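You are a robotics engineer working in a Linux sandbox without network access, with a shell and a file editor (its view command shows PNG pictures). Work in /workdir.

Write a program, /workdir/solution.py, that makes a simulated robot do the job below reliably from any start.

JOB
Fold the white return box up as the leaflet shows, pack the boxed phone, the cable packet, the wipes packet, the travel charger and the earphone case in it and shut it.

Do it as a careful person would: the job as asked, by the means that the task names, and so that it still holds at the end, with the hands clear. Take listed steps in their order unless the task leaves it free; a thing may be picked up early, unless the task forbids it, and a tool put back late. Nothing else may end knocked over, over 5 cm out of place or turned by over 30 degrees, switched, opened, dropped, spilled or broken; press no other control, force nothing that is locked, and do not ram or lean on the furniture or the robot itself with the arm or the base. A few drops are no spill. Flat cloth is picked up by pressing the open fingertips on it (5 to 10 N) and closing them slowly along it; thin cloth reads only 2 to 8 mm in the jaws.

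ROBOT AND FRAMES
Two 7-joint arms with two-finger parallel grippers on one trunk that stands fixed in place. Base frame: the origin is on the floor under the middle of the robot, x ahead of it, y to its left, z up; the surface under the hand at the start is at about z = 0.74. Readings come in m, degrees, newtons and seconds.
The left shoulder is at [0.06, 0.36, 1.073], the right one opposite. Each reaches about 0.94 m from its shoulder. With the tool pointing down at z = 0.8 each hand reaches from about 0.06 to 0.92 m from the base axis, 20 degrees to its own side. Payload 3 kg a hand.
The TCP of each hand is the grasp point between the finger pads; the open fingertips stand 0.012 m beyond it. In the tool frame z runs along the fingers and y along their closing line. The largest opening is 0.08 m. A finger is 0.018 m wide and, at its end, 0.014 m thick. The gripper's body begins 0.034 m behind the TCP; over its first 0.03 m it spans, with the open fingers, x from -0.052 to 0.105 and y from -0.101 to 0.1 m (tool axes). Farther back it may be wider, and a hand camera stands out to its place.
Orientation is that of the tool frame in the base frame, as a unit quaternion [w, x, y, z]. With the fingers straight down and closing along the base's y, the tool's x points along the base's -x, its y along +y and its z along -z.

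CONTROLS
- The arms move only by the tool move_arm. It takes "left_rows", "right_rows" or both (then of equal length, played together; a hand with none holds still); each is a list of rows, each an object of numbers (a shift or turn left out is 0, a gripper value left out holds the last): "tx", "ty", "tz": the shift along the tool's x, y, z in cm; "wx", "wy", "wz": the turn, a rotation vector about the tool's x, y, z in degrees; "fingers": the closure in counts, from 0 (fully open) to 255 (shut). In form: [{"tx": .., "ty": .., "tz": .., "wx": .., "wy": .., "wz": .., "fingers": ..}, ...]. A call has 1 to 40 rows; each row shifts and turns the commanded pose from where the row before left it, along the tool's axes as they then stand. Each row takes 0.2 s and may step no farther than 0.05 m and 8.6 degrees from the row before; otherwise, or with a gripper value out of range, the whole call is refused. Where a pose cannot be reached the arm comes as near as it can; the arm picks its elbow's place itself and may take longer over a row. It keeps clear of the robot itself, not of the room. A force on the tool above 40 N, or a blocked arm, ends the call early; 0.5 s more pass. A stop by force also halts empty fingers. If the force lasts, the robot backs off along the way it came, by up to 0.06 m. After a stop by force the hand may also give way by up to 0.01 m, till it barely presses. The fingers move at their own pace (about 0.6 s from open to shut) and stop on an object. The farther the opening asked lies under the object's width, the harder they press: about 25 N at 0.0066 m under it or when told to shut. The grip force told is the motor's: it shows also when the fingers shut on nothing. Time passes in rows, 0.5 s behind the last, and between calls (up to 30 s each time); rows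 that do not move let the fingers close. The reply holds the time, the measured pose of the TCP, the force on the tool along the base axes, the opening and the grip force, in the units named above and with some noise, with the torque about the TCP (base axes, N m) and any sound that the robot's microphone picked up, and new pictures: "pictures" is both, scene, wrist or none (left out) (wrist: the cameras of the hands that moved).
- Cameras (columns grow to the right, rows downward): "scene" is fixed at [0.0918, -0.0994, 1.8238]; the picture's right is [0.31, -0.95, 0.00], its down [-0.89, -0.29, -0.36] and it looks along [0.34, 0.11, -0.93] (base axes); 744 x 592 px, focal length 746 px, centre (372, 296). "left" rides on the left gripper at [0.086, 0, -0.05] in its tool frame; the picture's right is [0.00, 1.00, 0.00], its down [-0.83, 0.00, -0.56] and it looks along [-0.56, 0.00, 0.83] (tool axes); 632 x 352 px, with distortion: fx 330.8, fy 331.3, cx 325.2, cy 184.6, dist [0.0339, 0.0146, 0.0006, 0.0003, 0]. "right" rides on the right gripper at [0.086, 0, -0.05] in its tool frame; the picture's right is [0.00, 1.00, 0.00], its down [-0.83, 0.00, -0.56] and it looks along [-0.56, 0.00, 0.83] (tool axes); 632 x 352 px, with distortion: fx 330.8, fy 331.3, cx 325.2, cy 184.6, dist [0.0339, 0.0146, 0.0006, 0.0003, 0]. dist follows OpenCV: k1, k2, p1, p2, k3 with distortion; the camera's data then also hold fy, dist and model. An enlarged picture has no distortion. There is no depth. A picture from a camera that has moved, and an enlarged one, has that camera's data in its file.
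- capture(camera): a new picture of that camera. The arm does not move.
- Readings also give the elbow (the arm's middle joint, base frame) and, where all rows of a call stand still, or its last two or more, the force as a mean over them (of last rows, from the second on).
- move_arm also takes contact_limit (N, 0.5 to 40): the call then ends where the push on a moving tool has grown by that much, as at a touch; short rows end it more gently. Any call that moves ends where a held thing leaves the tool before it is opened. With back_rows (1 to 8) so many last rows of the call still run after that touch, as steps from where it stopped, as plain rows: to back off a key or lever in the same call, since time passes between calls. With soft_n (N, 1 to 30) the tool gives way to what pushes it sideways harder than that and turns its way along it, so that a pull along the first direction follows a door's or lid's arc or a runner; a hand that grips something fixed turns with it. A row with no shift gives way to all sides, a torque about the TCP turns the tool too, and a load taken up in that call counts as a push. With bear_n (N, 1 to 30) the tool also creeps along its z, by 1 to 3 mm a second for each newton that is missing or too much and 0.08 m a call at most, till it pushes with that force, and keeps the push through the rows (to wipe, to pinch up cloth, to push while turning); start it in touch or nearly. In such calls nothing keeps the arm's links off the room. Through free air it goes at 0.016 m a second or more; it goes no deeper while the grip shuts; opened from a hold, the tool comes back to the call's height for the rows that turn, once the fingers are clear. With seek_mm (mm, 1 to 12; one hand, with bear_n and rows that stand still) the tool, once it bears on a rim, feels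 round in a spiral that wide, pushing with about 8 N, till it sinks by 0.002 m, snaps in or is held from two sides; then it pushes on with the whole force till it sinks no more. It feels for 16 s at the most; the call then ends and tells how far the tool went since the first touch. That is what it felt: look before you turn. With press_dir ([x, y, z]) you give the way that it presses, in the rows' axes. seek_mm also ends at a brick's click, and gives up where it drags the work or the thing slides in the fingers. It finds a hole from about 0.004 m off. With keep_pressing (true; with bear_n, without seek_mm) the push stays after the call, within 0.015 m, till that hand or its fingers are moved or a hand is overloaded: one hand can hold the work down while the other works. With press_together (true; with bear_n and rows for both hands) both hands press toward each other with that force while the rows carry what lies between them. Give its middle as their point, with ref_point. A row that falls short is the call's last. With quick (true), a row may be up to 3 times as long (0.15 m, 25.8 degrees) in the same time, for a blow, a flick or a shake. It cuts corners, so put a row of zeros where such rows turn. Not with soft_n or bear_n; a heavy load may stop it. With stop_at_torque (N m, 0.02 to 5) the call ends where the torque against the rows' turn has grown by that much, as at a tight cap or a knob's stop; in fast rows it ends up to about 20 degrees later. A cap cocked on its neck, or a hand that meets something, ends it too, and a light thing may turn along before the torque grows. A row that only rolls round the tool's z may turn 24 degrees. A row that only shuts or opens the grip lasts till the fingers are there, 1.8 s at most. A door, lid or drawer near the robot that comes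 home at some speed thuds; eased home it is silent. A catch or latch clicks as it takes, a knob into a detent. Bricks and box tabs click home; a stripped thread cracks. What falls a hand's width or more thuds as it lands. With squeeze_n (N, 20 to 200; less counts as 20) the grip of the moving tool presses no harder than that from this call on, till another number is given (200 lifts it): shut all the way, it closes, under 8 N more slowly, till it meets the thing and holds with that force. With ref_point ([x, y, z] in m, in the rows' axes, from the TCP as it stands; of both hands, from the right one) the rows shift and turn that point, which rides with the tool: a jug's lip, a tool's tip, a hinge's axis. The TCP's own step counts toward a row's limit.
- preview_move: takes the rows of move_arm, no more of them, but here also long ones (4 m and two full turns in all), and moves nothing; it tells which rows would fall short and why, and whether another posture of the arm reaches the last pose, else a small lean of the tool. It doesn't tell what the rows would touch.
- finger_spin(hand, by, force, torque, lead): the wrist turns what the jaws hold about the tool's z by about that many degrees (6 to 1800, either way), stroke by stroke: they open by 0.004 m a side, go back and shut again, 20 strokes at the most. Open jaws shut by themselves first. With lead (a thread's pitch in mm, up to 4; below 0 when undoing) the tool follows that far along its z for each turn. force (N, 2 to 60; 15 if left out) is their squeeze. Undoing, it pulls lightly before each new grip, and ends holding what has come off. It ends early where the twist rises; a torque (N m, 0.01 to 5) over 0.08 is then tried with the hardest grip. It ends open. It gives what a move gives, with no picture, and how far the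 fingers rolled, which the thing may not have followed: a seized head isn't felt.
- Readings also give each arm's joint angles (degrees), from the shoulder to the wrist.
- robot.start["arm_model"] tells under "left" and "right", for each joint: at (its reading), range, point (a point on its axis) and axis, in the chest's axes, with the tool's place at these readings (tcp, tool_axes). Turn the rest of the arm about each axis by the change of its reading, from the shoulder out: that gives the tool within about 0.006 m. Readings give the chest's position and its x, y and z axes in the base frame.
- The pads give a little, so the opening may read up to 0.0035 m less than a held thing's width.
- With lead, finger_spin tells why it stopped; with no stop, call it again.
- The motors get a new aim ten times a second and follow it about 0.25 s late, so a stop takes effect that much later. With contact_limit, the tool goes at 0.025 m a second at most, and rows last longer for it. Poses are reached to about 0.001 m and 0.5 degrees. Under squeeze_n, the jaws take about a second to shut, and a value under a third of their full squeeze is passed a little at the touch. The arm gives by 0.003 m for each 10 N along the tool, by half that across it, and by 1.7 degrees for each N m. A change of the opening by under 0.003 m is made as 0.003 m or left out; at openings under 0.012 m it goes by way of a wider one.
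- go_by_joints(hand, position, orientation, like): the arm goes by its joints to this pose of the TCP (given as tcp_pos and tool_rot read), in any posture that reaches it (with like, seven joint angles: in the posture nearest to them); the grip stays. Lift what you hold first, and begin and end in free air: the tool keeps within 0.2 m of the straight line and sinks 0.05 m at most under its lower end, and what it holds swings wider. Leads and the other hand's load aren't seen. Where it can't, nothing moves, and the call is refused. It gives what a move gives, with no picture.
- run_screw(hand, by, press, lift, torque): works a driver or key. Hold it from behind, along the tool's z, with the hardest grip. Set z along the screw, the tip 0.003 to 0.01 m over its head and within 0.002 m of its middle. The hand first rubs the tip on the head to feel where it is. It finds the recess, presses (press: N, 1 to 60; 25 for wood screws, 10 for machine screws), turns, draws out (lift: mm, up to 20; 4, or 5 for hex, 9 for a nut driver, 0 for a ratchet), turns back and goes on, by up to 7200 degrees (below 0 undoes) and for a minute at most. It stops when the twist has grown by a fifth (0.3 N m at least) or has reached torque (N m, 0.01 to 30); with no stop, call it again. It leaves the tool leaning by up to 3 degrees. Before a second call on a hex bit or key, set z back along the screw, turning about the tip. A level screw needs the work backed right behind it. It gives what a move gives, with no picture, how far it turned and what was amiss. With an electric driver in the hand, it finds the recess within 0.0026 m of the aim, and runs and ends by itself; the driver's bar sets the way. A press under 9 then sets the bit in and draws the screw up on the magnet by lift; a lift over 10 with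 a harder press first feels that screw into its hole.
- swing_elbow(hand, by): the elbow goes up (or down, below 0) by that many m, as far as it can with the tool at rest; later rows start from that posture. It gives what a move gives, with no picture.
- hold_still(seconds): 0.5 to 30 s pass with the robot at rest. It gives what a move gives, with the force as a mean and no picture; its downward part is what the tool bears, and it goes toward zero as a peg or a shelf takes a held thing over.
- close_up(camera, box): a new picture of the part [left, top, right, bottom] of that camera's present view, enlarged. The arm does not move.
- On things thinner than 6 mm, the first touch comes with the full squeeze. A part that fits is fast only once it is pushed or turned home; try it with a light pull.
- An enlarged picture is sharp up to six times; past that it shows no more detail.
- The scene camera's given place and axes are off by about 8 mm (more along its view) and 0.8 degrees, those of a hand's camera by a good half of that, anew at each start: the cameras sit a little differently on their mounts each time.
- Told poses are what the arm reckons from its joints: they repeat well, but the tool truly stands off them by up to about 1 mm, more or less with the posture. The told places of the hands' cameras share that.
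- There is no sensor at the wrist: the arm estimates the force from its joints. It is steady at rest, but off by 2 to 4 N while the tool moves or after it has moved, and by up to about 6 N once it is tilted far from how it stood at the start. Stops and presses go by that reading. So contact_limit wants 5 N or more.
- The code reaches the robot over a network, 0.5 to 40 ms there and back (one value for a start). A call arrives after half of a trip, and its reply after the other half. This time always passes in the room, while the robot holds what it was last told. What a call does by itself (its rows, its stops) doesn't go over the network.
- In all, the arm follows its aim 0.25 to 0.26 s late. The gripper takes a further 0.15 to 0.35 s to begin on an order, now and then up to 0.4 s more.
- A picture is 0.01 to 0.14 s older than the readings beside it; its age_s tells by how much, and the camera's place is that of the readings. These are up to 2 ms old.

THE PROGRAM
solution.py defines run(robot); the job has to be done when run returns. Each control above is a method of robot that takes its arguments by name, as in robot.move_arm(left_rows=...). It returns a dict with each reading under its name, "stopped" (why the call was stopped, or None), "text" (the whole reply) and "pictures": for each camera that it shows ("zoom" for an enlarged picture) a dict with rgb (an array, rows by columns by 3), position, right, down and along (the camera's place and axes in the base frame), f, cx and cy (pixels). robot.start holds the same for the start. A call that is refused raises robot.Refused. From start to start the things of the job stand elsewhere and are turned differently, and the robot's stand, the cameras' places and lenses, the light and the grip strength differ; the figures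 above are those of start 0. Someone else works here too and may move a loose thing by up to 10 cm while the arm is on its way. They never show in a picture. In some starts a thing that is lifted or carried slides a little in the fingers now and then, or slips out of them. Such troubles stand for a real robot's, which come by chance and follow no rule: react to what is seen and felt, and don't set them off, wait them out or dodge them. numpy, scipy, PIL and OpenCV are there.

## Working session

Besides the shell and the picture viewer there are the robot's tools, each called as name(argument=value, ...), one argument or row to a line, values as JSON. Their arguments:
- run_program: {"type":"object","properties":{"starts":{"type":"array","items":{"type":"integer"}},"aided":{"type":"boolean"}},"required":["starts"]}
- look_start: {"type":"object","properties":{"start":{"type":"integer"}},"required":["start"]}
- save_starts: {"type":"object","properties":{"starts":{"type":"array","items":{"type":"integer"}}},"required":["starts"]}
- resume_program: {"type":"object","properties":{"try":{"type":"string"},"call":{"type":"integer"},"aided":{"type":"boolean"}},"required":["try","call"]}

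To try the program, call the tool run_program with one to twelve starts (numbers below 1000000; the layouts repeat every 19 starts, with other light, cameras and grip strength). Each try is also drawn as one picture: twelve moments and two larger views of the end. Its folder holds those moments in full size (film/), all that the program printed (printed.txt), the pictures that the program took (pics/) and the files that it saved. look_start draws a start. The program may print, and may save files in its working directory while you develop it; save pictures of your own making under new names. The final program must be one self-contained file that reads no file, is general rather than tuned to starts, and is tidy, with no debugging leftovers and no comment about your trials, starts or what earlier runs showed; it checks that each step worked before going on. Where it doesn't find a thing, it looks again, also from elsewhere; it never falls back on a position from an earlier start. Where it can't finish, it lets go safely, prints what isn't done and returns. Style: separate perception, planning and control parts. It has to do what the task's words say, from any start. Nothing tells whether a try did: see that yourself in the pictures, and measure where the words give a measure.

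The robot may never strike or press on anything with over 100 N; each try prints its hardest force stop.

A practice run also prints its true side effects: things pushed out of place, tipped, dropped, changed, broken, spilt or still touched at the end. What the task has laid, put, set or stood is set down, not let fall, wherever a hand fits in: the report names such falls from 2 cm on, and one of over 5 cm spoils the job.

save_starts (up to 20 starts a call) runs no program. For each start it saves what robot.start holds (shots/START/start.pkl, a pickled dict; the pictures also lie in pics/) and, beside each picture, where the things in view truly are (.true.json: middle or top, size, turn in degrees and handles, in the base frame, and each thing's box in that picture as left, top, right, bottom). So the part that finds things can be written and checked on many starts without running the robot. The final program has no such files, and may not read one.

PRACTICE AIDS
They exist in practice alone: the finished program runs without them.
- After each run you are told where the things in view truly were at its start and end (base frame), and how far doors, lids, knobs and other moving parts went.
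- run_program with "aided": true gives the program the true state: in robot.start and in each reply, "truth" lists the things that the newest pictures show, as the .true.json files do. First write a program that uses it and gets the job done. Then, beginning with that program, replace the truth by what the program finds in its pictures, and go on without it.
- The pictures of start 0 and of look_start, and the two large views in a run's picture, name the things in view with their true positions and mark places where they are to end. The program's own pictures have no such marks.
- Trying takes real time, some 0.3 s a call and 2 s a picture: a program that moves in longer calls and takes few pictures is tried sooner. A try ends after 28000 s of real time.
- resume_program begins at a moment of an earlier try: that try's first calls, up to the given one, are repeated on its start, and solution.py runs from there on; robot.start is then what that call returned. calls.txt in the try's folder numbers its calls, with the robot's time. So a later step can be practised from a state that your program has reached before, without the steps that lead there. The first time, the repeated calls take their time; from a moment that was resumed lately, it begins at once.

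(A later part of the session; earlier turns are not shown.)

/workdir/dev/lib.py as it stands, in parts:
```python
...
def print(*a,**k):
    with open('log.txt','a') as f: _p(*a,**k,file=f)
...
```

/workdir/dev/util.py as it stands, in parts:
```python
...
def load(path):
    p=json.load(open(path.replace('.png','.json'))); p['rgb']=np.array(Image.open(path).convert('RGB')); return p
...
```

View /workdir/pics/s.png

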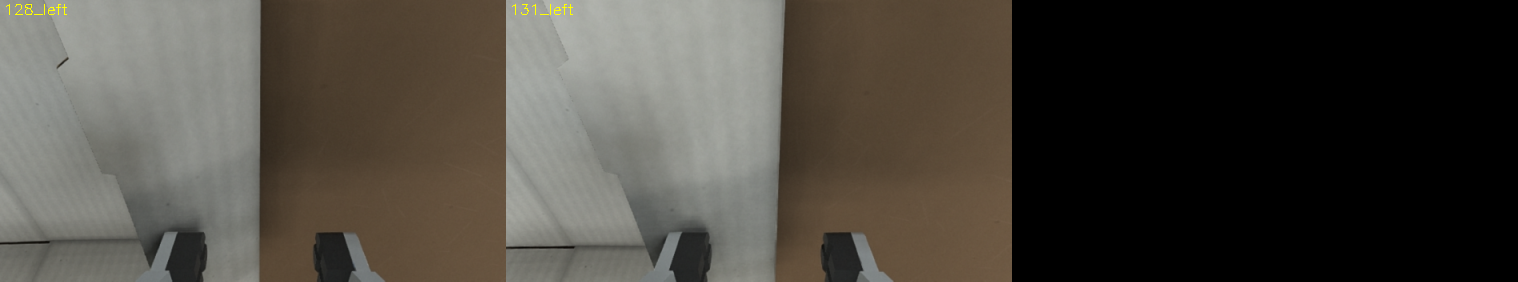

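```bash
cd /workdir; wc -l dev/*.py; cat dev/steps.py
```

```text
   59 dev/dry.py
   40 dev/ex.py
   54 dev/kin.py
  171 dev/lib.py
   15 dev/sh.py
  133 dev/steps.py
   26 dev/util.py
  498 total
UP=V(0,0,1); TIP=.0124
X=V(1,0,0); Y=V(0,1,0)
def cs(a): a=np.radians(a); return np.cos(a),np.sin(a)
def tool(cam,lean=None,deg=0):
    R=axes([0,0,-1],cam)
    return R if lean is None else rv(np.cross(UP,unit(lean))*deg)@R
class Job:
    def __init__(s,robot):
        s.b=Bot(robot); s.r=robot; s.locate()
        s.F,s.L=('left','right') if s.B[1,1]<0 else ('right','left'); s.far=1 if s.B[0,0]>0 else -1
    def locate(s,cams=('scene',)):
        s.b.T={}
        for c in cams: s.b.shot(c)
        s.c,s.B=flatpose(s.b.T)
    def world(s,w): return (None if w[0] is None else s.c+s.B@w[0],None if w[1] is None else s.B@w[1],*w[2:])
    def at(s,h): p,R=s.b.cmd[h]; return s.B.T@(p-s.c),s.B.T@R
    def meas(s,h): p,R=s.b.meas(h); return s.B.T@(p-s.c),s.B.T@R
    def go(s,h,wps,h2=None,wps2=None,**k):
        a={h:[s.world(w) for w in wps]}
        if h2: a[h2]=[s.world(w) for w in wps2]
        return s.b.go(**a,**k)
    def look(s,say,h=None,cam=None):
        s.b.shot(cam or h or 'scene')
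        if h: print(say,'t',s.b.last['t'],'p',np.round(s.meas(h)[0]*1000,1),'F',np.round(s.B.T@s.b.force(h),1),end='')
        else: print(say,end='')
        s.b.angles()
    def rise(s,h,z=.14):
        p,R=s.at(h); return (V(p[0],p[1],max(z,p[2])),None)
    def swing(s,h,poses,want=55):
        """go by joints to poses[0] with the widest elbow that suits all poses"""
        W=[s.world(p) for p in poses]
        for sw in range(want,-21,-5):
            qs=[ik(h,p,R,sw) for p,R in W]
            if all(q is not None and margin(q)>12 and min(min(a[1],b[1])-r for n,a,b,r in caps(h,q))>-.555 for q in qs): break
        else: print('no swivel'); sw=10
        s.b.posture(h,sw,W[0])
    def hold(s,h,xy,R,N=27,w=.08):
        C=np.array([R@V(a,b,TIP) for a in(-.009,.009) for b in(-w/2-.0135,w/2+.0135)]); c=C[C[:,2]<C[:,2].min()+1e-4].mean(0)
        p=V(xy[0],xy[1],.003)-c
        s.go(h,[(V(p[0],p[1],max(s.at(h)[0][2],.04)),R,w),(p+UP*.02,R)]); s.go(h,[(p+UP*.005,R),(p+UP*.001,R)])
        f0=s.B.T@s.b.force(h); q=p-UP*.006
        s.go(h,[(q,R)],step=.0035); f=s.B.T@s.b.force(h)-f0
        q=q-UP*np.clip((N-f[2])/max(f[2],8)*.006,-.003,.007)+V(f[0],f[1],0)/4000; s.go(h,[(q,R)],step=.003)
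        print('  hold',np.round(f,1),np.round(s.B.T@s.b.force(h)-f0,1),np.round((q-p)*1000,1))
    def up(s,h,z):
        p,R=s.meas(h); s.go(h,[(p+UP*.002,None),(V(p[0],p[1],z),None)])
    def wait(s,t): s.b.note(s.r.hold_still(seconds=t))
    def padpose(s,hinge,out,cam,d,z,lam=2.5,w=.08):
        R=tool(cam,out,lam); return hinge+out*d+UP*z-R[:,2]*TIP-rv(np.cross(UP,out)*lam)@out*w/2,R
    def lift(s,h,hinge,out,r,cam,top=52,leave=True,stay=1,lam1=12):
        pose=lambda d,z,lam=2.5:s.padpose(hinge,out,cam,d,z,lam)
        def pad():
            p,R=s.meas(h); q=p+R[:,2]*TIP+R[:,1]*np.sign(R[:,1]@out)*.04; return (q-hinge)@out,q[2]
        s.go(h,[(*pose(r+.007,max(.05,s.at(h)[0][2]-TIP)),.08),pose(r+.007,.02)])
        s.go(h,[pose(r+.007,z) for z in(.008,.003,0,-.0015)]); z0=pad()[1]; f0=s.B.T@s.b.force(h)@out
        s.go(h,[pose(r+d,z0-k) for d,k in((.003,.001),(0,.001),(-.002,.0015),(-.004,.002),(-.007,.0025))]); e=pad()[0]; f=s.B.T@s.b.force(h)@out
        print('  z0 %.1f edge %.1f z %.1f f0 %.1f f %.1f'%(z0*1000,(e-r)*1000,pad()[1]*1000,f0,f))
        pre=np.clip((e-r+.007)*18/max(f,5),.006,.0095); e=np.clip(e,r-.005,r+.004)
        def arc(t,k,low,lam=2.5):
            c,n=cs(t); return pose(e-r+(r-k)*c,z0+(r-k)*n-low,lam)
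        T=[np.degrees(z/r) for z in(0,.004,.008,.013,.018)]; T+=list(np.linspace(T[-1],top,6)[1:])
        s.go(h,[arc(t,pre*np.clip((55-t)/35,0,1),.0025+.004*min(t/45,1),2.5+lam1*np.clip((t-15)/45,0,1)) for t in T]+[(None,None)]*int(stay*5)); s.look('  top',h)
        s.go(h,[arc(t,-k,.006,2.5) for t,k in((top-12,0),(top/2,.003),(top/3,.007))]+([pose(r+.007,r*.5+.03,0)] if leave else [])); s.look('  rel',h)
    def over(s,h,hinge,out,r,cam,t0,t1,stay=5):
        def arc(t):
            c,n=cs(t); rho=r-.011
            return s.padpose(hinge,out,cam,*((r*c+.0015,r*n-.0095) if t<=90 else (rho*c+.0015*n,.0015+rho*n-.0015*c)),0)
        a=arc(t0); s.go(h,[(V(*a[0][:2],max(s.at(h)[0][2],r+.03))+out*.006,a[1],.08),(a[0]+out*.006,None)])
        s.go(h,[arc(t) for t in np.linspace(t0,t1,12)]); s.wait(stay); s.look('  over',h)
        s.go(h,[arc(t) for t in np.linspace(t1,60,5)]+[(arc(60)[0]+UP*.04,None)]); s.look('  rel',h)
    def ear(s,h,sx,sy,e1=148,stay=5,z=.017,xh=.104):
        cam=Y*sy; R=tool(cam)
        def at(e,rho=.044):
            c,n=cs(e); k=V(xh,.078,0)+rho*V(-n,c,0)+.0015*V(c,n,0)     # where the finger's corner touches
            k=k+V(-.0135*np.clip((e-80)/20,0,1),.009,0)
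            return V(sx*(k[0]-.04),sy*k[1],z+TIP),R
        a=at(0,.036)[0]+X*sx*.022
        s.go(h,[(V(*a[:2],.085),R,.08),(a,R)])
        s.go(h,[at(e,.036+.008*min(e/60,1)) for e in np.linspace(0,e1,14)]); s.wait(stay); s.look('  ear',h)
        s.go(h,[at(e) for e in np.linspace(e1,70,5)]+[(at(70)[0]+UP*.06,R)]); s.look('  rel',h)
    def sides(s):
        F,L=s.F,s.L
        s.swing(F,[(V(-s.far*.1,-.14,.14),tool(-Y))])
        s.swing(L,[(V(0,.04,.1),tool(Y,Y,25)),(V(0,0,.02),tool(Y,Y,25))])
        s.hold(L,(0,0),tool(Y,Y,25))
        for k in (-s.far,s.far):
            print('SIDE',k); s.go(F,[(V(k*.12,-.1,.09),tool(-Y))])
            s.lift(F,V(k*.1015,-.065,0),k*X,.053,-Y); s.go(F,[(s.at(F)[0]-Y*.035,None)])
        s.up(L,.04); s.locate()
        s.hold(L,(0,.165),tool(Y,Y,15))
        for k in (s.far,-s.far):
            print('OVER',k); s.over(F,V(k*.1015,.02,0),k*X,.053,-Y,30,132)
        for k in (-s.far,s.far):
            print('EAR',k); s.ear(F,k,-1)
        s.look('end')
    def finger(s,y,z,w,cam): return V(0,y-w/2,z+TIP),tool(cam),w
    def front(s):
        F,L=s.F,s.L; near=-s.far*X
        s.up(L,.04); s.go(F,[(V(0,-.17,.12),tool(near))]); s.locate()
        s.hold(L,(0,.04),tool(Y,Y,25))
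        H=V(0,-.138,0); r=.055
        print('FRONT'); s.lift(F,H,-Y,r,near,leave=False)
        def arc(t,w=.08):
            c,n=cs(t); return (*s.padpose(H,-Y,near,r*c+.0015,max(r*n-.017,.002),2.5,w),w)
        s.go(F,[s.padpose(H,-Y,near,r+.006,.002)]+[arc(t) for t in np.linspace(10,85,8)]); s.look('  stand',F)
        s.go(F,[arc(85,w) for w in (.07,.06,.05,.04,.03,.02)]+[(V(0,-.139,.036+TIP),tool(near),.012)])
        s.go(F,[(None,None,0)],squeeze_n=30); s.look('  pinch',F); print(s.b.last[F+'_gripper_width'],s.b.last[F+'_finger_force'])
        def carry(t):
            c,n=cs(t); return V(0,-.0815-.053*c-.0045*cs(t)[0],.053*n+.036+.002*n+TIP),tool(near)
        s.go(F,[carry(t) for t in np.linspace(0,45,6)]); s.look('  45',F)
        s.go(F,[carry(t) for t in np.linspace(45,88,6)]); s.look('  88',F)
        s.wait(3); s.go(F,[carry(75),carry(60),(None,None,.05)]); s.up(F,.15); s.look('  free',F)
        s.up(L,.04); s.hold(L,(0,.165),tool(Y,Y,15))
    def roll(s):
        F=s.F; near=-s.far*X; f=lambda y,z,w:s.finger(y,z,w,near)
        def raised(t):
            c,n=cs(t); return -.0815-.1115*c-.0015*n-.0155,max(.0015+.1115*n-.016,.014)
        def rolled(t,phi,h2=10):
            c,n=cs(t); y=-.0815-.053*cs(phi)[0]-.0065*cs(phi+h2)[0]-.0015*c; z=.0015+.053*cs(phi)[1]+.0065*cs(phi+h2)[1]+.0015*n
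            if t<=90: rho=.036+.007*t/90; return y+rho*n-.0135,z+rho*c
            rho=.0295+.0115*min((t-90)/50,1); return y+rho*n,z+rho*c
        def look(say):
            s.b.T={}; s.b.shot('scene'); s.look(say,F)
        y,z=raised(35); s.go(F,[f(y-.006,.13,0),f(y-.006,z,0)])
        s.go(F,[f(*raised(t),0) for t in np.linspace(35,75,5)])
        s.go(F,[f(*rolled(t,phi),w) for t,phi,w in((15,68,.02),(30,72,.044),(45,74,.044),(60,75,.044))]); look('  60')
        s.go(F,[f(*rolled(t,76),.044) for t in (70,80,90)]); look('  90')
        s.go(F,[f(*rolled(t,76),.044) for t in (100,110,120)]); look('  120')
        s.go(F,[f(*rolled(t,phi,h),w) for t,phi,h,w in ((130,79,15,.034),(140,83,25,.03))]); look('  140')
        s.go(F,[f(*rolled(t,phi,h),w) for t,phi,h,w in ((150,86,35,.026),(165,89,50,.018))]); look('  165')
        s.go(F,[f(-.0783,.016,0)]+[(None,None)]*4,squeeze_n=35); s.look('  pinch',F); print(s.b.last[F+'_gripper_width'],s.b.last[F+'_finger_force'])
        s.go(F,[(None,None,.04)]); s.look('  open',F)
        s.up(F,.12); s.look('  up',F); s.look('end')
```

```bash
cd /workdir; cat dev/lib.py; cat dev/mk.sh dev/last.sh; cat dev/sh.py
```

```text
import numpy as np, cv2, time
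from scipy.spatial.transform import Rotation as Rot
np.set_printoptions(precision=4,suppress=True,linewidth=200)
_p=print
def print(*a,**k):
    with open('log.txt','a') as f: _p(*a,**k,file=f)
def rv(v): return Rot.from_rotvec(np.radians(np.asarray(v,float))).as_matrix()
def Rx(a): return rv([a,0,0])
def Ry(a): return rv([0,a,0])
def Rz(a): return rv([0,0,a])
def quat(q): return Rot.from_quat([q[1],q[2],q[3],q[0]]).as_matrix()
def toquat(R):
    q=Rot.from_matrix(R).as_quat(); return [float(q[3]),float(q[0]),float(q[1]),float(q[2])]
def logR(R): return np.degrees(Rot.from_matrix(R).as_rotvec())
DOWN=np.diag([-1.,1,-1])
def V(*a): return np.array(a,float)
def unit(v): v=np.asarray(v,float); return v/np.linalg.norm(v)
def axes(z,x):
    z=unit(z); x=np.asarray(x,float); x=unit(x-z*(x@z)); return np.column_stack([x,np.cross(z,x),z])
def counts(w): return int(round(255*(1-np.clip(w,0,0.08)/0.08)))
def split(h,R):
    z=R[:,2]; ax=np.cross(z,[0,0,-1]); n=np.linalg.norm(ax)
    U=R if n<1e-9 else rv(ax/n*np.degrees(np.arctan2(n,-z[2])))@R
    a=np.degrees(np.arctan2(U[1,0],U[0,0])); lo=80 if h=='right' else -80
    a=(a-lo)%360+lo
    return a,Rz(-a)@R
JP=np.array([[.06,-.36,1.073],[.06,-.36,1.073],[.06,-.36,1.389],[.1425,-.36,1.389],[.06,-.36,1.773],[.06,-.36,1.773],[-.028,-.36,1.88]])
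JA=np.array([[0,0,1],[0,1,0],[0,0,1],[0,1,0],[0,0,1],[0,1,0],[0,0,1.]])
TCP0=np.array([-.028,-.36,1.98])
LO=np.array([-164,-99,-164,6,-164,-33,-209.]); HI=np.array([164,99,164,174,164,179,119.])
MIR=np.diag([1.,-1,1])
def rot(a,t):
    K=np.array([[0,-a[2],a[1]],[a[2],0,-a[0]],[-a[1],a[0],0]]); return np.eye(3)+np.sin(t)*K+(1-np.cos(t))*K@K
def chain(q):
    R=np.eye(3); t=np.zeros(3); out=[]
    for p,a,x in zip(JP,JA,np.radians(q)):
        Q=rot(a,x); t=R@(p-Q@p)+t; R=R@Q; out.append((R,t))
    return out
def fk(h,q):
    R,t=chain(q)[-1]; p=R@TCP0+t
    return (p,R) if h=='right' else (MIR@p,MIR@R@MIR)
def swivel(q):
    C=chain(q); s=JP[0]; e=C[2][0]@JP[3]+C[2][1]; w=C[4][0]@JP[4]+C[4][1]
    u=(w-s)/np.linalg.norm(w-s); up=np.array([0,0,1.])-u*u[2]; up/=np.linalg.norm(up)
    return np.degrees(np.arctan2((e-s)@np.cross(u,up),(e-s)@up))
def elbow(h,q):
    C=chain(q); e=C[2][0]@JP[3]+C[2][1]; return e if h=='right' else MIR@e
def ik(h,p,R,sw,q0=None):
    if h=='left': p=MIR@p; R=MIR@R@MIR
    if q0 is None:
        az=np.degrees(np.arctan2(p[1]+.36,p[0]-.06)); a=np.degrees(np.arctan2(-R[1,0],-R[0,0]))
        q0=[az-10,35,15,115,0,30,(az-a+225)%360-225]
    q=np.array(q0,float)
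    for it in range(60):
        C=chain(q); Rn,t=C[-1]; pn=Rn@TCP0+t; s0=swivel(q)
        e=np.concatenate([p-pn,.3*Rot.from_matrix(R@Rn.T).as_rotvec(),[.2*np.radians(sw-s0)]])
        if np.abs(e).max()<2e-5: return q
        J=np.zeros((7,7))
        for i,(Ri,ti) in enumerate(C):
            a=Ri@JA[i]; J[:3,i]=np.cross(a,pn-Ri@JP[i]-ti); J[3:6,i]=.3*a
            if i<4: d=q.copy(); d[i]+=.01; J[6,i]=.2*(swivel(d)-s0)/.01
        d=J.T@np.linalg.solve(J@J.T+1e-4*np.eye(7),e); q+=np.degrees(d)*min(1,.4/np.abs(d).max())
    return None
# capsules: (link index, a, b, r) in the zero posture of the right arm
def Z(x,y,z): return np.array([.06+x,-.36+y,1.073+z])
CAPS=[('upper',2,Z(0,0,.09),Z(0,0,.25),.06),('elbow',3,Z(.0825,-.06,.316),Z(.0825,.06,.316),.06),('fore',4,Z(0,0,.39),Z(0,0,.49),.06),
 ('bar',4,Z(0,.08,.50),Z(0,.08,.66),.035),('l6',5,Z(0,-.01,.70),Z(0,.07,.70),.052),('l67',5,Z(0,0,.70),Z(-.088,0,.70),.05),('l7',5,Z(-.088,0,.655),Z(-.088,0,.775),.046),
 ('body',6,Z(-.088,-.08,.835),Z(-.088,.08,.835),.031),('body2',6,Z(-.088,-.085,.856),Z(-.088,.085,.856),.018),('cam',6,Z(-.088,0,.84),Z(0,0,.844),.02),('blk',6,Z(-.088,0,.843),Z(-.12,0,.843),.021)]
def caps(h,q):
    C=chain(q); M=np.eye(3) if h=='right' else MIR
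    return [(n,M@(C[i][0]@a+C[i][1]),M@(C[i][0]@b+C[i][1]),r) for n,i,a,b,r in CAPS]
def segd(a,b,c,d):
    u=b-a;v=d-c;w=a-c;A=u@u;B=u@v;C=v@v;D=u@w;E=v@w;n=A*C-B*B
    s=np.clip((B*E-C*D)/n,0,1) if n>1e-12 else 0; t=np.clip((B*s+E)/C,0,1); s=np.clip((B*t-D)/A,0,1)
    return np.linalg.norm(w+s*u-t*v)
def gap(ql,qr,skip=()):
    return min((segd(a,b,c,d)-r-s,n,m) for n,a,b,r in caps('left',ql) for m,c,d,s in caps('right',qr) if not(n in skip and m in skip))
def margin(q): return min((q-LO).min(),(HI-q).min())
KEYS={8:.4061,27:.6581,46:.4056,65:.4076,84:.4998,103:.6239}
def variant(robot):
    x=robot.start['left_tcp_pos'][0]
    return list(KEYS).index(min(KEYS,key=lambda k:abs(KEYS[k]-x)))
class Bot:
    def __init__(s,robot):
        s.r=robot; s.last=robot.start; s.cmd={}; s.n=0; s.T={}
        for h in('left','right'): s.sync(h)
        s.note(robot.start)
    def note(s,r):
        if 'left_tcp_pos' in r: s.last=r
        for t in r.get('truth') or []: s.T[t['name'].replace('white return box ','')]=t
    def meas(s,h): return V(*s.last[h+'_tcp_pos']),quat(s.last[h+'_tool_rot'])
    def force(s,h): return V(*s.last[h+'_ft_force'])
    def sync(s,h): s.cmd[h]=s.meas(h)
    def plan(s,h,wps,step,turn):
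        p,R=s.cmd[h]; out=[]
        for w in wps:
            p1=p if w[0] is None else np.asarray(w[0],float); R1=R if w[1] is None else w[1]
            f=w[2] if len(w)>2 else None
            h0,T0=split(h,R); h1,T1=split(h,R1); d=logR(T0.T@T1)
            n=max(1,int(np.ceil(max(np.linalg.norm(p1-p)/step,np.hypot(np.linalg.norm(d),h1-h0)/turn)-1e-6)))
            for k in range(1,n+1): out.append((p+(p1-p)*k/n,Rz(h0+(h1-h0)*k/n)@T0@rv(d*k/n),f))
            p,R=p1,R1
        return out
    def go(s,left=None,right=None,step=0.04,turn=8,say=None,**kw):
        P={h:s.plan(h,w,step,turn) for h,w in(('left',left),('right',right)) if w}
        n=max(len(v) for v in P.values())
        for v in P.values(): v+= [v[-1]]*(n-len(v))
        pics=kw.pop('pictures',None)
        for a in range(0,n,40):
            args={}
            for h,v in P.items():
                p,R=s.cmd[h]; rows=[]
                for p1,R1,f in v[a:a+40]:
                    t=R.T@(p1-p)*100; w=logR(R.T@R1)
                    row=dict(zip(('tx','ty','tz','wx','wy','wz'),map(float,(*t,*w))))
                    if f is not None: row['fingers']=counts(f)
                    rows.append(row); p,R=p1,R1
                s.cmd[h]=(p,R); args[h+'_rows']=rows
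            if pics and a+40>=n: args['pictures']=pics
            r=s.r.move_arm(**args,**kw); s.note(r); s.n+=1
            extra=[l for l in r['text'].split('\n') if not l.startswith(('t:','left_','right_','chest','left joints','right joints','stops so far'))]
            with open('trace.txt','a') as f:
                s.trace(f,P,kw,extra)
            if extra and 'as much as was asked' not in extra[0]: print(f"[{s.n}] t={r['t']}",*[e[:170] for e in extra])
            short=any('out of reach' in e for e in extra)
            if r['stopped'] or short:
                for h in P: s.sync(h)
                if short or 'passed its limit' in r['text']: raise RuntimeError('move failed')
                break
        return r
    def q(s,h): return V(*s.last[h+'_joint angles'])
    def trace(s,f,P,kw,extra):
        r=s.last; L=lambda v,n=0:' '.join('%.*f'%(n,x) for x in v); o=[]
        for h in('left','right'):
            p,R=s.meas(h); o.append('%s%s p %s e %s F %s w%.0f sw%.0f m%.0f'%(h[0],'*' if h in P else ' ',L(p*1000),L((p-s.cmd[h][0])*1000,1),L(s.force(h)),r[h+'_gripper_width']*1000,swivel(s.q(h)),margin(s.q(h))))
        g=gap(s.q('left'),s.q('right'))
        _p(s.n,'%.1f'%r['t'],' | '.join(o),'| gap %.0f %s/%s'%(g[0]*1000,g[1],g[2]),kw or '',*[e[:40] if 'as much' in e else e for e in extra],file=f)
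    def posture(s,h,sw,pose=None):
        p,R=pose or s.cmd[h]; q=ik(h,p,R,sw)
        if q is None or margin(q)<3: print('no posture',h,p,q); return
        r=s.r.go_by_joints(hand=h,position=[float(x) for x in p],orientation=toquat(R),like=[float(x) for x in q]); s.note(r); s.n+=1; s.cmd[h]=(p,R)
        with open('trace.txt','a') as f: s.trace(f,[h],'joints %d'%sw,[l for l in r['text'].split('\n') if not l.startswith(('t:','left_','right_','chest','left joints','right joints','stops so far'))])
    def shot(s,cam='scene',box=None):
        r=s.r.capture(camera=cam) if box is None else s.r.close_up(camera=cam,box=[int(b) for b in box]); s.note(r); s.n+=1
        return r['pictures'][cam if box is None else 'zoom']
    def zoom(s,P,half,cam='scene'):
        uv=project(s.r.start['pictures'].get('scene') if 'scene' in s.r.start.get('pictures',{}) else s.scene(),P)
        return s.shot(cam,[max(0,uv[0]-half),max(0,uv[1]-half*0.8),min(743,uv[0]+half),min(591,uv[1]+half*0.8)])
    def scene(s):
        if not hasattr(s,'_sc'): s._sc=s.shot('scene')
        return s._sc
    def angles(s,say=''):
        print(' ',say,{k.replace('left','l').replace('right','r').replace(' wall','').replace('front ear','fe').replace('back ear','be').replace('lid ',''):t['now'] for k,t in s.T.items() if 'now' in t and abs(t['now'])>0.9},[s.T['white return box'].get(k) for k in('centre','yaw','tilt')] if 'white return box' in s.T else '')
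def project(p,P):
    P=np.asarray(P,float); d=P-np.array(p['position'])
    z=d@np.array(p['along']); x=d@np.array(p['right'])/z; y=d@np.array(p['down'])/z
    if p.get('dist') is not None:
        k1,k2,p1,p2,k3=p['dist']; r2=x*x+y*y; g=1+k1*r2+k2*r2*r2+k3*r2**3
        x,y=x*g+2*p1*x*y+p2*(r2+2*x*x),y*g+p1*(r2+2*y*y)+2*p2*x*y
    return np.stack([p['cx']+p['f']*x,p['cy']+p.get('fy',p['f'])*y],-1)
PIV={'inner wall':(0,-.141),'wall top':(0,-.1345),'front wall':(0,-.0815),'back wall':(0,.0815),'lid':(0,.1345),'lid flap':(0,.288),
 'left side':(-.1015,0),'right side':(.1015,0),'left lid wing':(-.097,.2115),'right lid wing':(.097,.2115),
 'left back ear':(-.1287,.078),'right back ear':(.1287,.078),'left front ear':(-.1287,-.078),'right front ear':(.1287,-.078)}
def flatpose(T):
    A=[(0,0)];B=[T['white return box']['centre'][:2]]
    for k,v in PIV.items():
        if k in T and (k in('front wall','back wall','left side','right side') or (T[k]['pivot'][2]<.743 and 'ear' not in k and T.get('back wall',{}).get('now',0)<3)): A.append(v); B.append(T[k]['pivot'][:2])
    A=np.array(A);B=np.array(B);a=A-A.mean(0);b=B-B.mean(0)
    th=np.arctan2((a[:,0]*b[:,1]-a[:,1]*b[:,0]).sum(),(a*b).sum()); R=Rz(np.degrees(th) if len(A)>2 else T['white return box']['yaw'])
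    c=np.append(B.mean(0)-R[:2,:2]@A.mean(0),0.74)
    return c,R
#!/bin/bash
cat /workdir/dev/lib.py /workdir/dev/steps.py - > /workdir/solution.py
python3 -m py_compile /workdir/solution.py
#!/bin/bash
# last.sh [n] : logs of the newest run
n=$(ls runs | sort | tail -1 | cut -d_ -f1)
for d in runs/${n}_*; do echo "== $d"; sed "s/'//g" $d/log.txt 2>/dev/null | cut -c1-${1:-250}; tail -5 $d/printed.txt | cut -c1-300; done
#!/usr/bin/env python3
# contact sheet: sh.py RUN [cols] [scale] [pattern...]
import sys,glob,os; sys.path.insert(0,'/workdir/dev')
from util import *
run=sys.argv[1]
d=sorted(glob.glob(f'/workdir/runs/{run}*'))[-1] if run!='last' else sorted(glob.glob('/workdir/runs/*'),key=os.path.getmtime)[-1]
cols=int(sys.argv[2]) if len(sys.argv)>2 else 3; sc=float(sys.argv[3]) if len(sys.argv)>3 else 1
pats=sys.argv[4:] or ['*']
fs=sorted(set(f for p in pats for f in glob.glob(f'{d}/pics/{p}.png')))
if pats==['*']: fs=[f for f in fs if not os.path.basename(f).startswith('000')]
ims=[]
for f in fs:
    im=np.array(Image.open(f).convert('RGB')); im=cv2.resize(im,None,fx=sc,fy=sc,interpolation=cv2.INTER_AREA)
    cv2.putText(im,os.path.basename(f)[:-4],(3,14),0,0.5,(255,255,0),1); ims.append(im)
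sheet(ims,cols,'/workdir/pics/s.png'); print(d,len(ims))
```

View /workdir/pics/leaf.png

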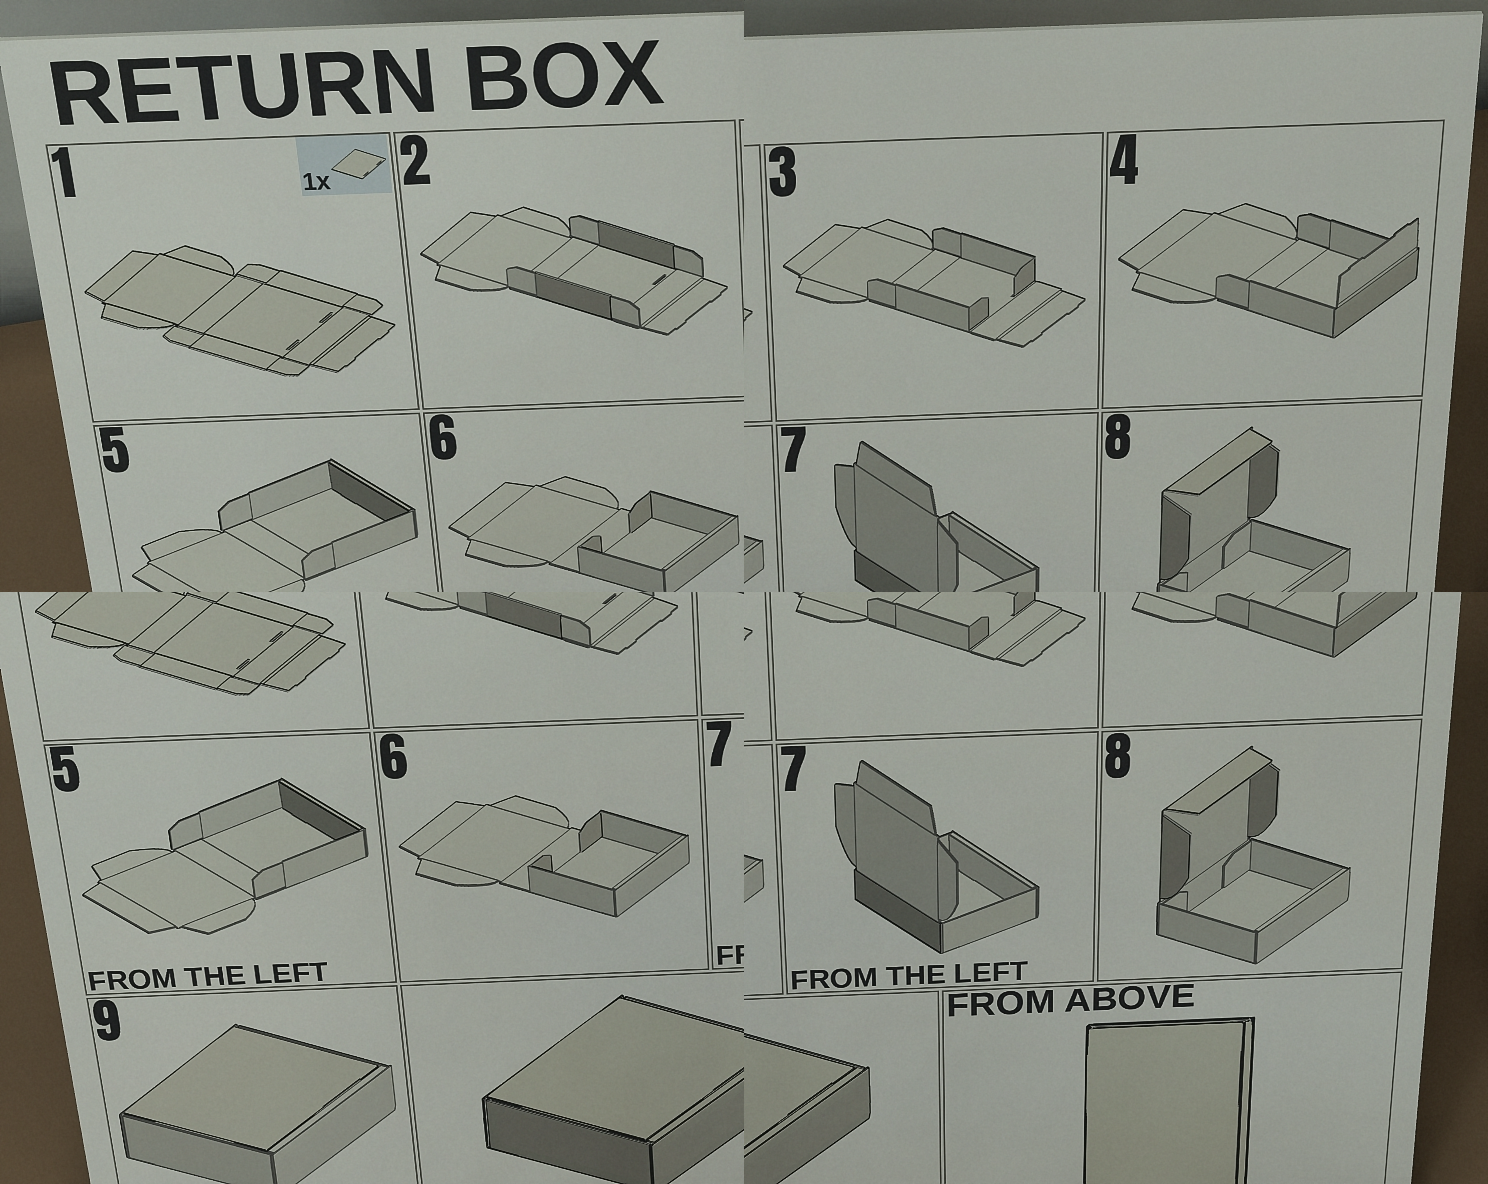

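```bash
cd /workdir; ls runs; cat runs/029_start8/log.txt | sed "s/'//g" | cut -c1-260; ls runs/029_start8 runs/029_start8/pics; python3 -c "
import json
d=json.load(open('shots/8/pics/000_scene.true.json'))
for t in (d if isinstance(d,list) else d.get('things',d)):
    print(t)
" | cut -c1-420
```

```text
002_start1
003_start8
004_start8
005_start8
006_start8
007_start8
008_start8
009_start8
010_start8
011_start8
012_start8
013_start1
013_start3
013_start8
014_start8
016_start27
016_start46
016_start65
016_start8
017_start8
018_start8
019_start8
020_start8
021_start27
021_start8
022_start8
023_start8
024_start8
025_start8
026_start8
027_start8
028_start8
029_start8
  60 t 142.9 p [ -0.3 -97.   93.5] F [-1.7  0.9  0.9]   {inner: 63.4, wall top: 11.0, front: 75.3, l fe: 85.0, r fe: 85.2, l side: 68.4} [[0.502, -0.013, 0.741], 177.0, 0]
  90 t 144.1 p [ -0.5 -81.7  83.1] F [ 0.8  7.4 22.8]   {wall top: 10.4, inner: 66.8, front: 86.7, r fe: 101.0, l side: 69.2} [[0.502, -0.013, 0.741], 177.0, 0]
[10] t=145.3 stopped in row 3 (left hand): the force on the tool passed its limit at 47 N (the readings are from after the stop); the commanded pose is now the measured one
failed   {wall top: 10.4, inner: 64.1, front: 93.8, r fe: 108.7, l side: 72.5, r side: 72.8} [[0.503, -0.014, 0.741], 177.0, 0]
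runs/029_start8:
calls.txt
film
film.png
log.txt
pics
printed.txt
solution.py
trace.txt

runs/029_start8/pics:
123_scene.json
123_scene.png
127_scene.json
127_scene.png
128_left.json
128_left.png
130_scene.json
130_scene.png
131_left.json
131_left.png
133_scene.json
133_scene.png
{'name': 'white return box', 'centre': [0.502, -0.014, 0.741], 'size': [0.203, 0.163, 0.003], 'yaw': 177.0, 'tilt': 0, 'foot_top_z': [0.74, 0.743], 'box': [318, 258, 449, 385]}
{'name': 'boxed phone', 'centre': [0.452, 0.429, 0.748], 'size': [0.132, 0.058, 0.017], 'yaw': -30.0, 'tilt': 0, 'foot_top_z': [0.74, 0.757], 'box': [94, 242, 162, 306]}
{'name': 'white return box inside', 'top': [0.502, -0.015, 0.743], 'size': [0.176, 0.126], 'yaw': 177.0}
{'name': 'cable packet', 'centre': [0.37, 0.25, 0.75], 'size': [0.08, 0.034, 0.02], 'yaw': -161.0, 'tilt': 0, 'foot_top_z': [0.74, 0.76]}
{'name': 'wipes packet', 'centre': [0.507, -0.411, 0.749], 'size': [0.055, 0.04, 0.018], 'yaw': -101.0, 'tilt': 0, 'foot_top_z': [0.74, 0.758]}
{'name': 'travel charger', 'centre': [0.595, -0.471, 0.751], 'size': [0.046, 0.034, 0.022], 'yaw': -32.0, 'tilt': 0, 'foot_top_z': [0.74, 0.762]}
{'name': 'earphone case', 'centre': [0.358, -0.402, 0.751], 'size': [0.054, 0.042, 0.022], 'yaw': -89.0, 'tilt': 0, 'foot_top_z': [0.74, 0.762], 'box': [578, 447, 616, 480]}
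{'name': 'white return box lid flap', 'centre': [0.484, -0.323, 0.741], 'handles': [[0.483, -0.338, 0.741]], 'moves': 'turns', 'axis': [-1.0, 0.06, 0.0], 'pivot': [0.485, -0.301, 0.741], 'now': 0.0, 'shut_open': [90.0, 0.0], 'box': [533, 322, 586, 426]}
{'name': 'white return box lid', 'centre': [0.49, -0.225, 0.741], 'moves': 'turns', 'axis': [-1.0, 0.06, 0.0], 'pivot': [0.494, -0.148, 0.741], 'now': 0.0, 'shut_open': [90.0, 0.0], 'box': [442, 290, 564, 427]}
{'name': 'white return box left lid wing', 'centre': [0.607, -0.235, 0.741], 'handles': [[0.623, -0.248, 0.741]], 'moves': 'turns', 'axis': [-0.06, -1.0, 0.0], 'pivot': [0.587, -0.23, 0.741], 'now': 0.0, 'shut_open': [90.0, 0.0], 'box': [481, 278, 560, 318]}
{'name': 'white return box right front ear', 'centre': [0.381, 0.101, 0.741], 'handles': [[0.386, 0.123, 0.741]], 'moves': 'turns', 'axis': [1.0, -0.06, 0.0], 'pivot': [0.378, 0.072, 0.741], 'now': -0.0, 'shut_open': [90.0, 0.0], 'box': [278, 344, 320, 380]}
{'name': 'white return box right side', 'centre': [0.374, -0.006, 0.741], 'moves': 'turns', 'axis': [0.06, 1.0, 0.0], 'pivot': [0.401, -0.008, 0.741], 'now': 0.0, 'shut_open': [90.0, 0.0], 'box': [308, 352, 408, 414]}
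{'name': 'white return box front wall', 'centre': [0.509, 0.094, 0.741], 'moves': 'turns', 'axis': [1.0, -0.06, 0.0], 'pivot': [0.507, 0.068, 0.741], 'now': -0.0, 'shut_open': [90.0, 0.0], 'box': [292, 282, 342, 352]}
{'name': 'white return box wall top', 'centre': [0.51, 0.124, 0.741], 'moves': 'turns', 'axis': [1.0, -0.06, 0.0], 'pivot': [0.51, 0.121, 0.741], 'now': -0.0, 'shut_open': [90.0, 0.0], 'box': [307, 281, 315, 300]}
{'name': 'white return box inner wall', 'centre': [0.512, 0.153, 0.741], 'handles': [[0.513, 0.172, 0.741]], 'moves': 'turns', 'axis': [1.0, -0.06, 0.0], 'pivot': [0.511, 0.127, 0.741], 'now': -0.0, 'shut_open': [90.0, 0.0], 'box': [298, 277, 312, 291]}
{'name': 'white return box right lid wing', 'centre': [0.372, -0.221, 0.741], 'handles': [[0.355, -0.233, 0.741]], 'moves': 'turns', 'axis': [0.06, 1.0, 0.0], 'pivot': [0.393, -0.219, 0.741], 'now': 0.0, 'shut_open': [90.0, 0.0], 'box': [445, 395, 528, 447]}
```

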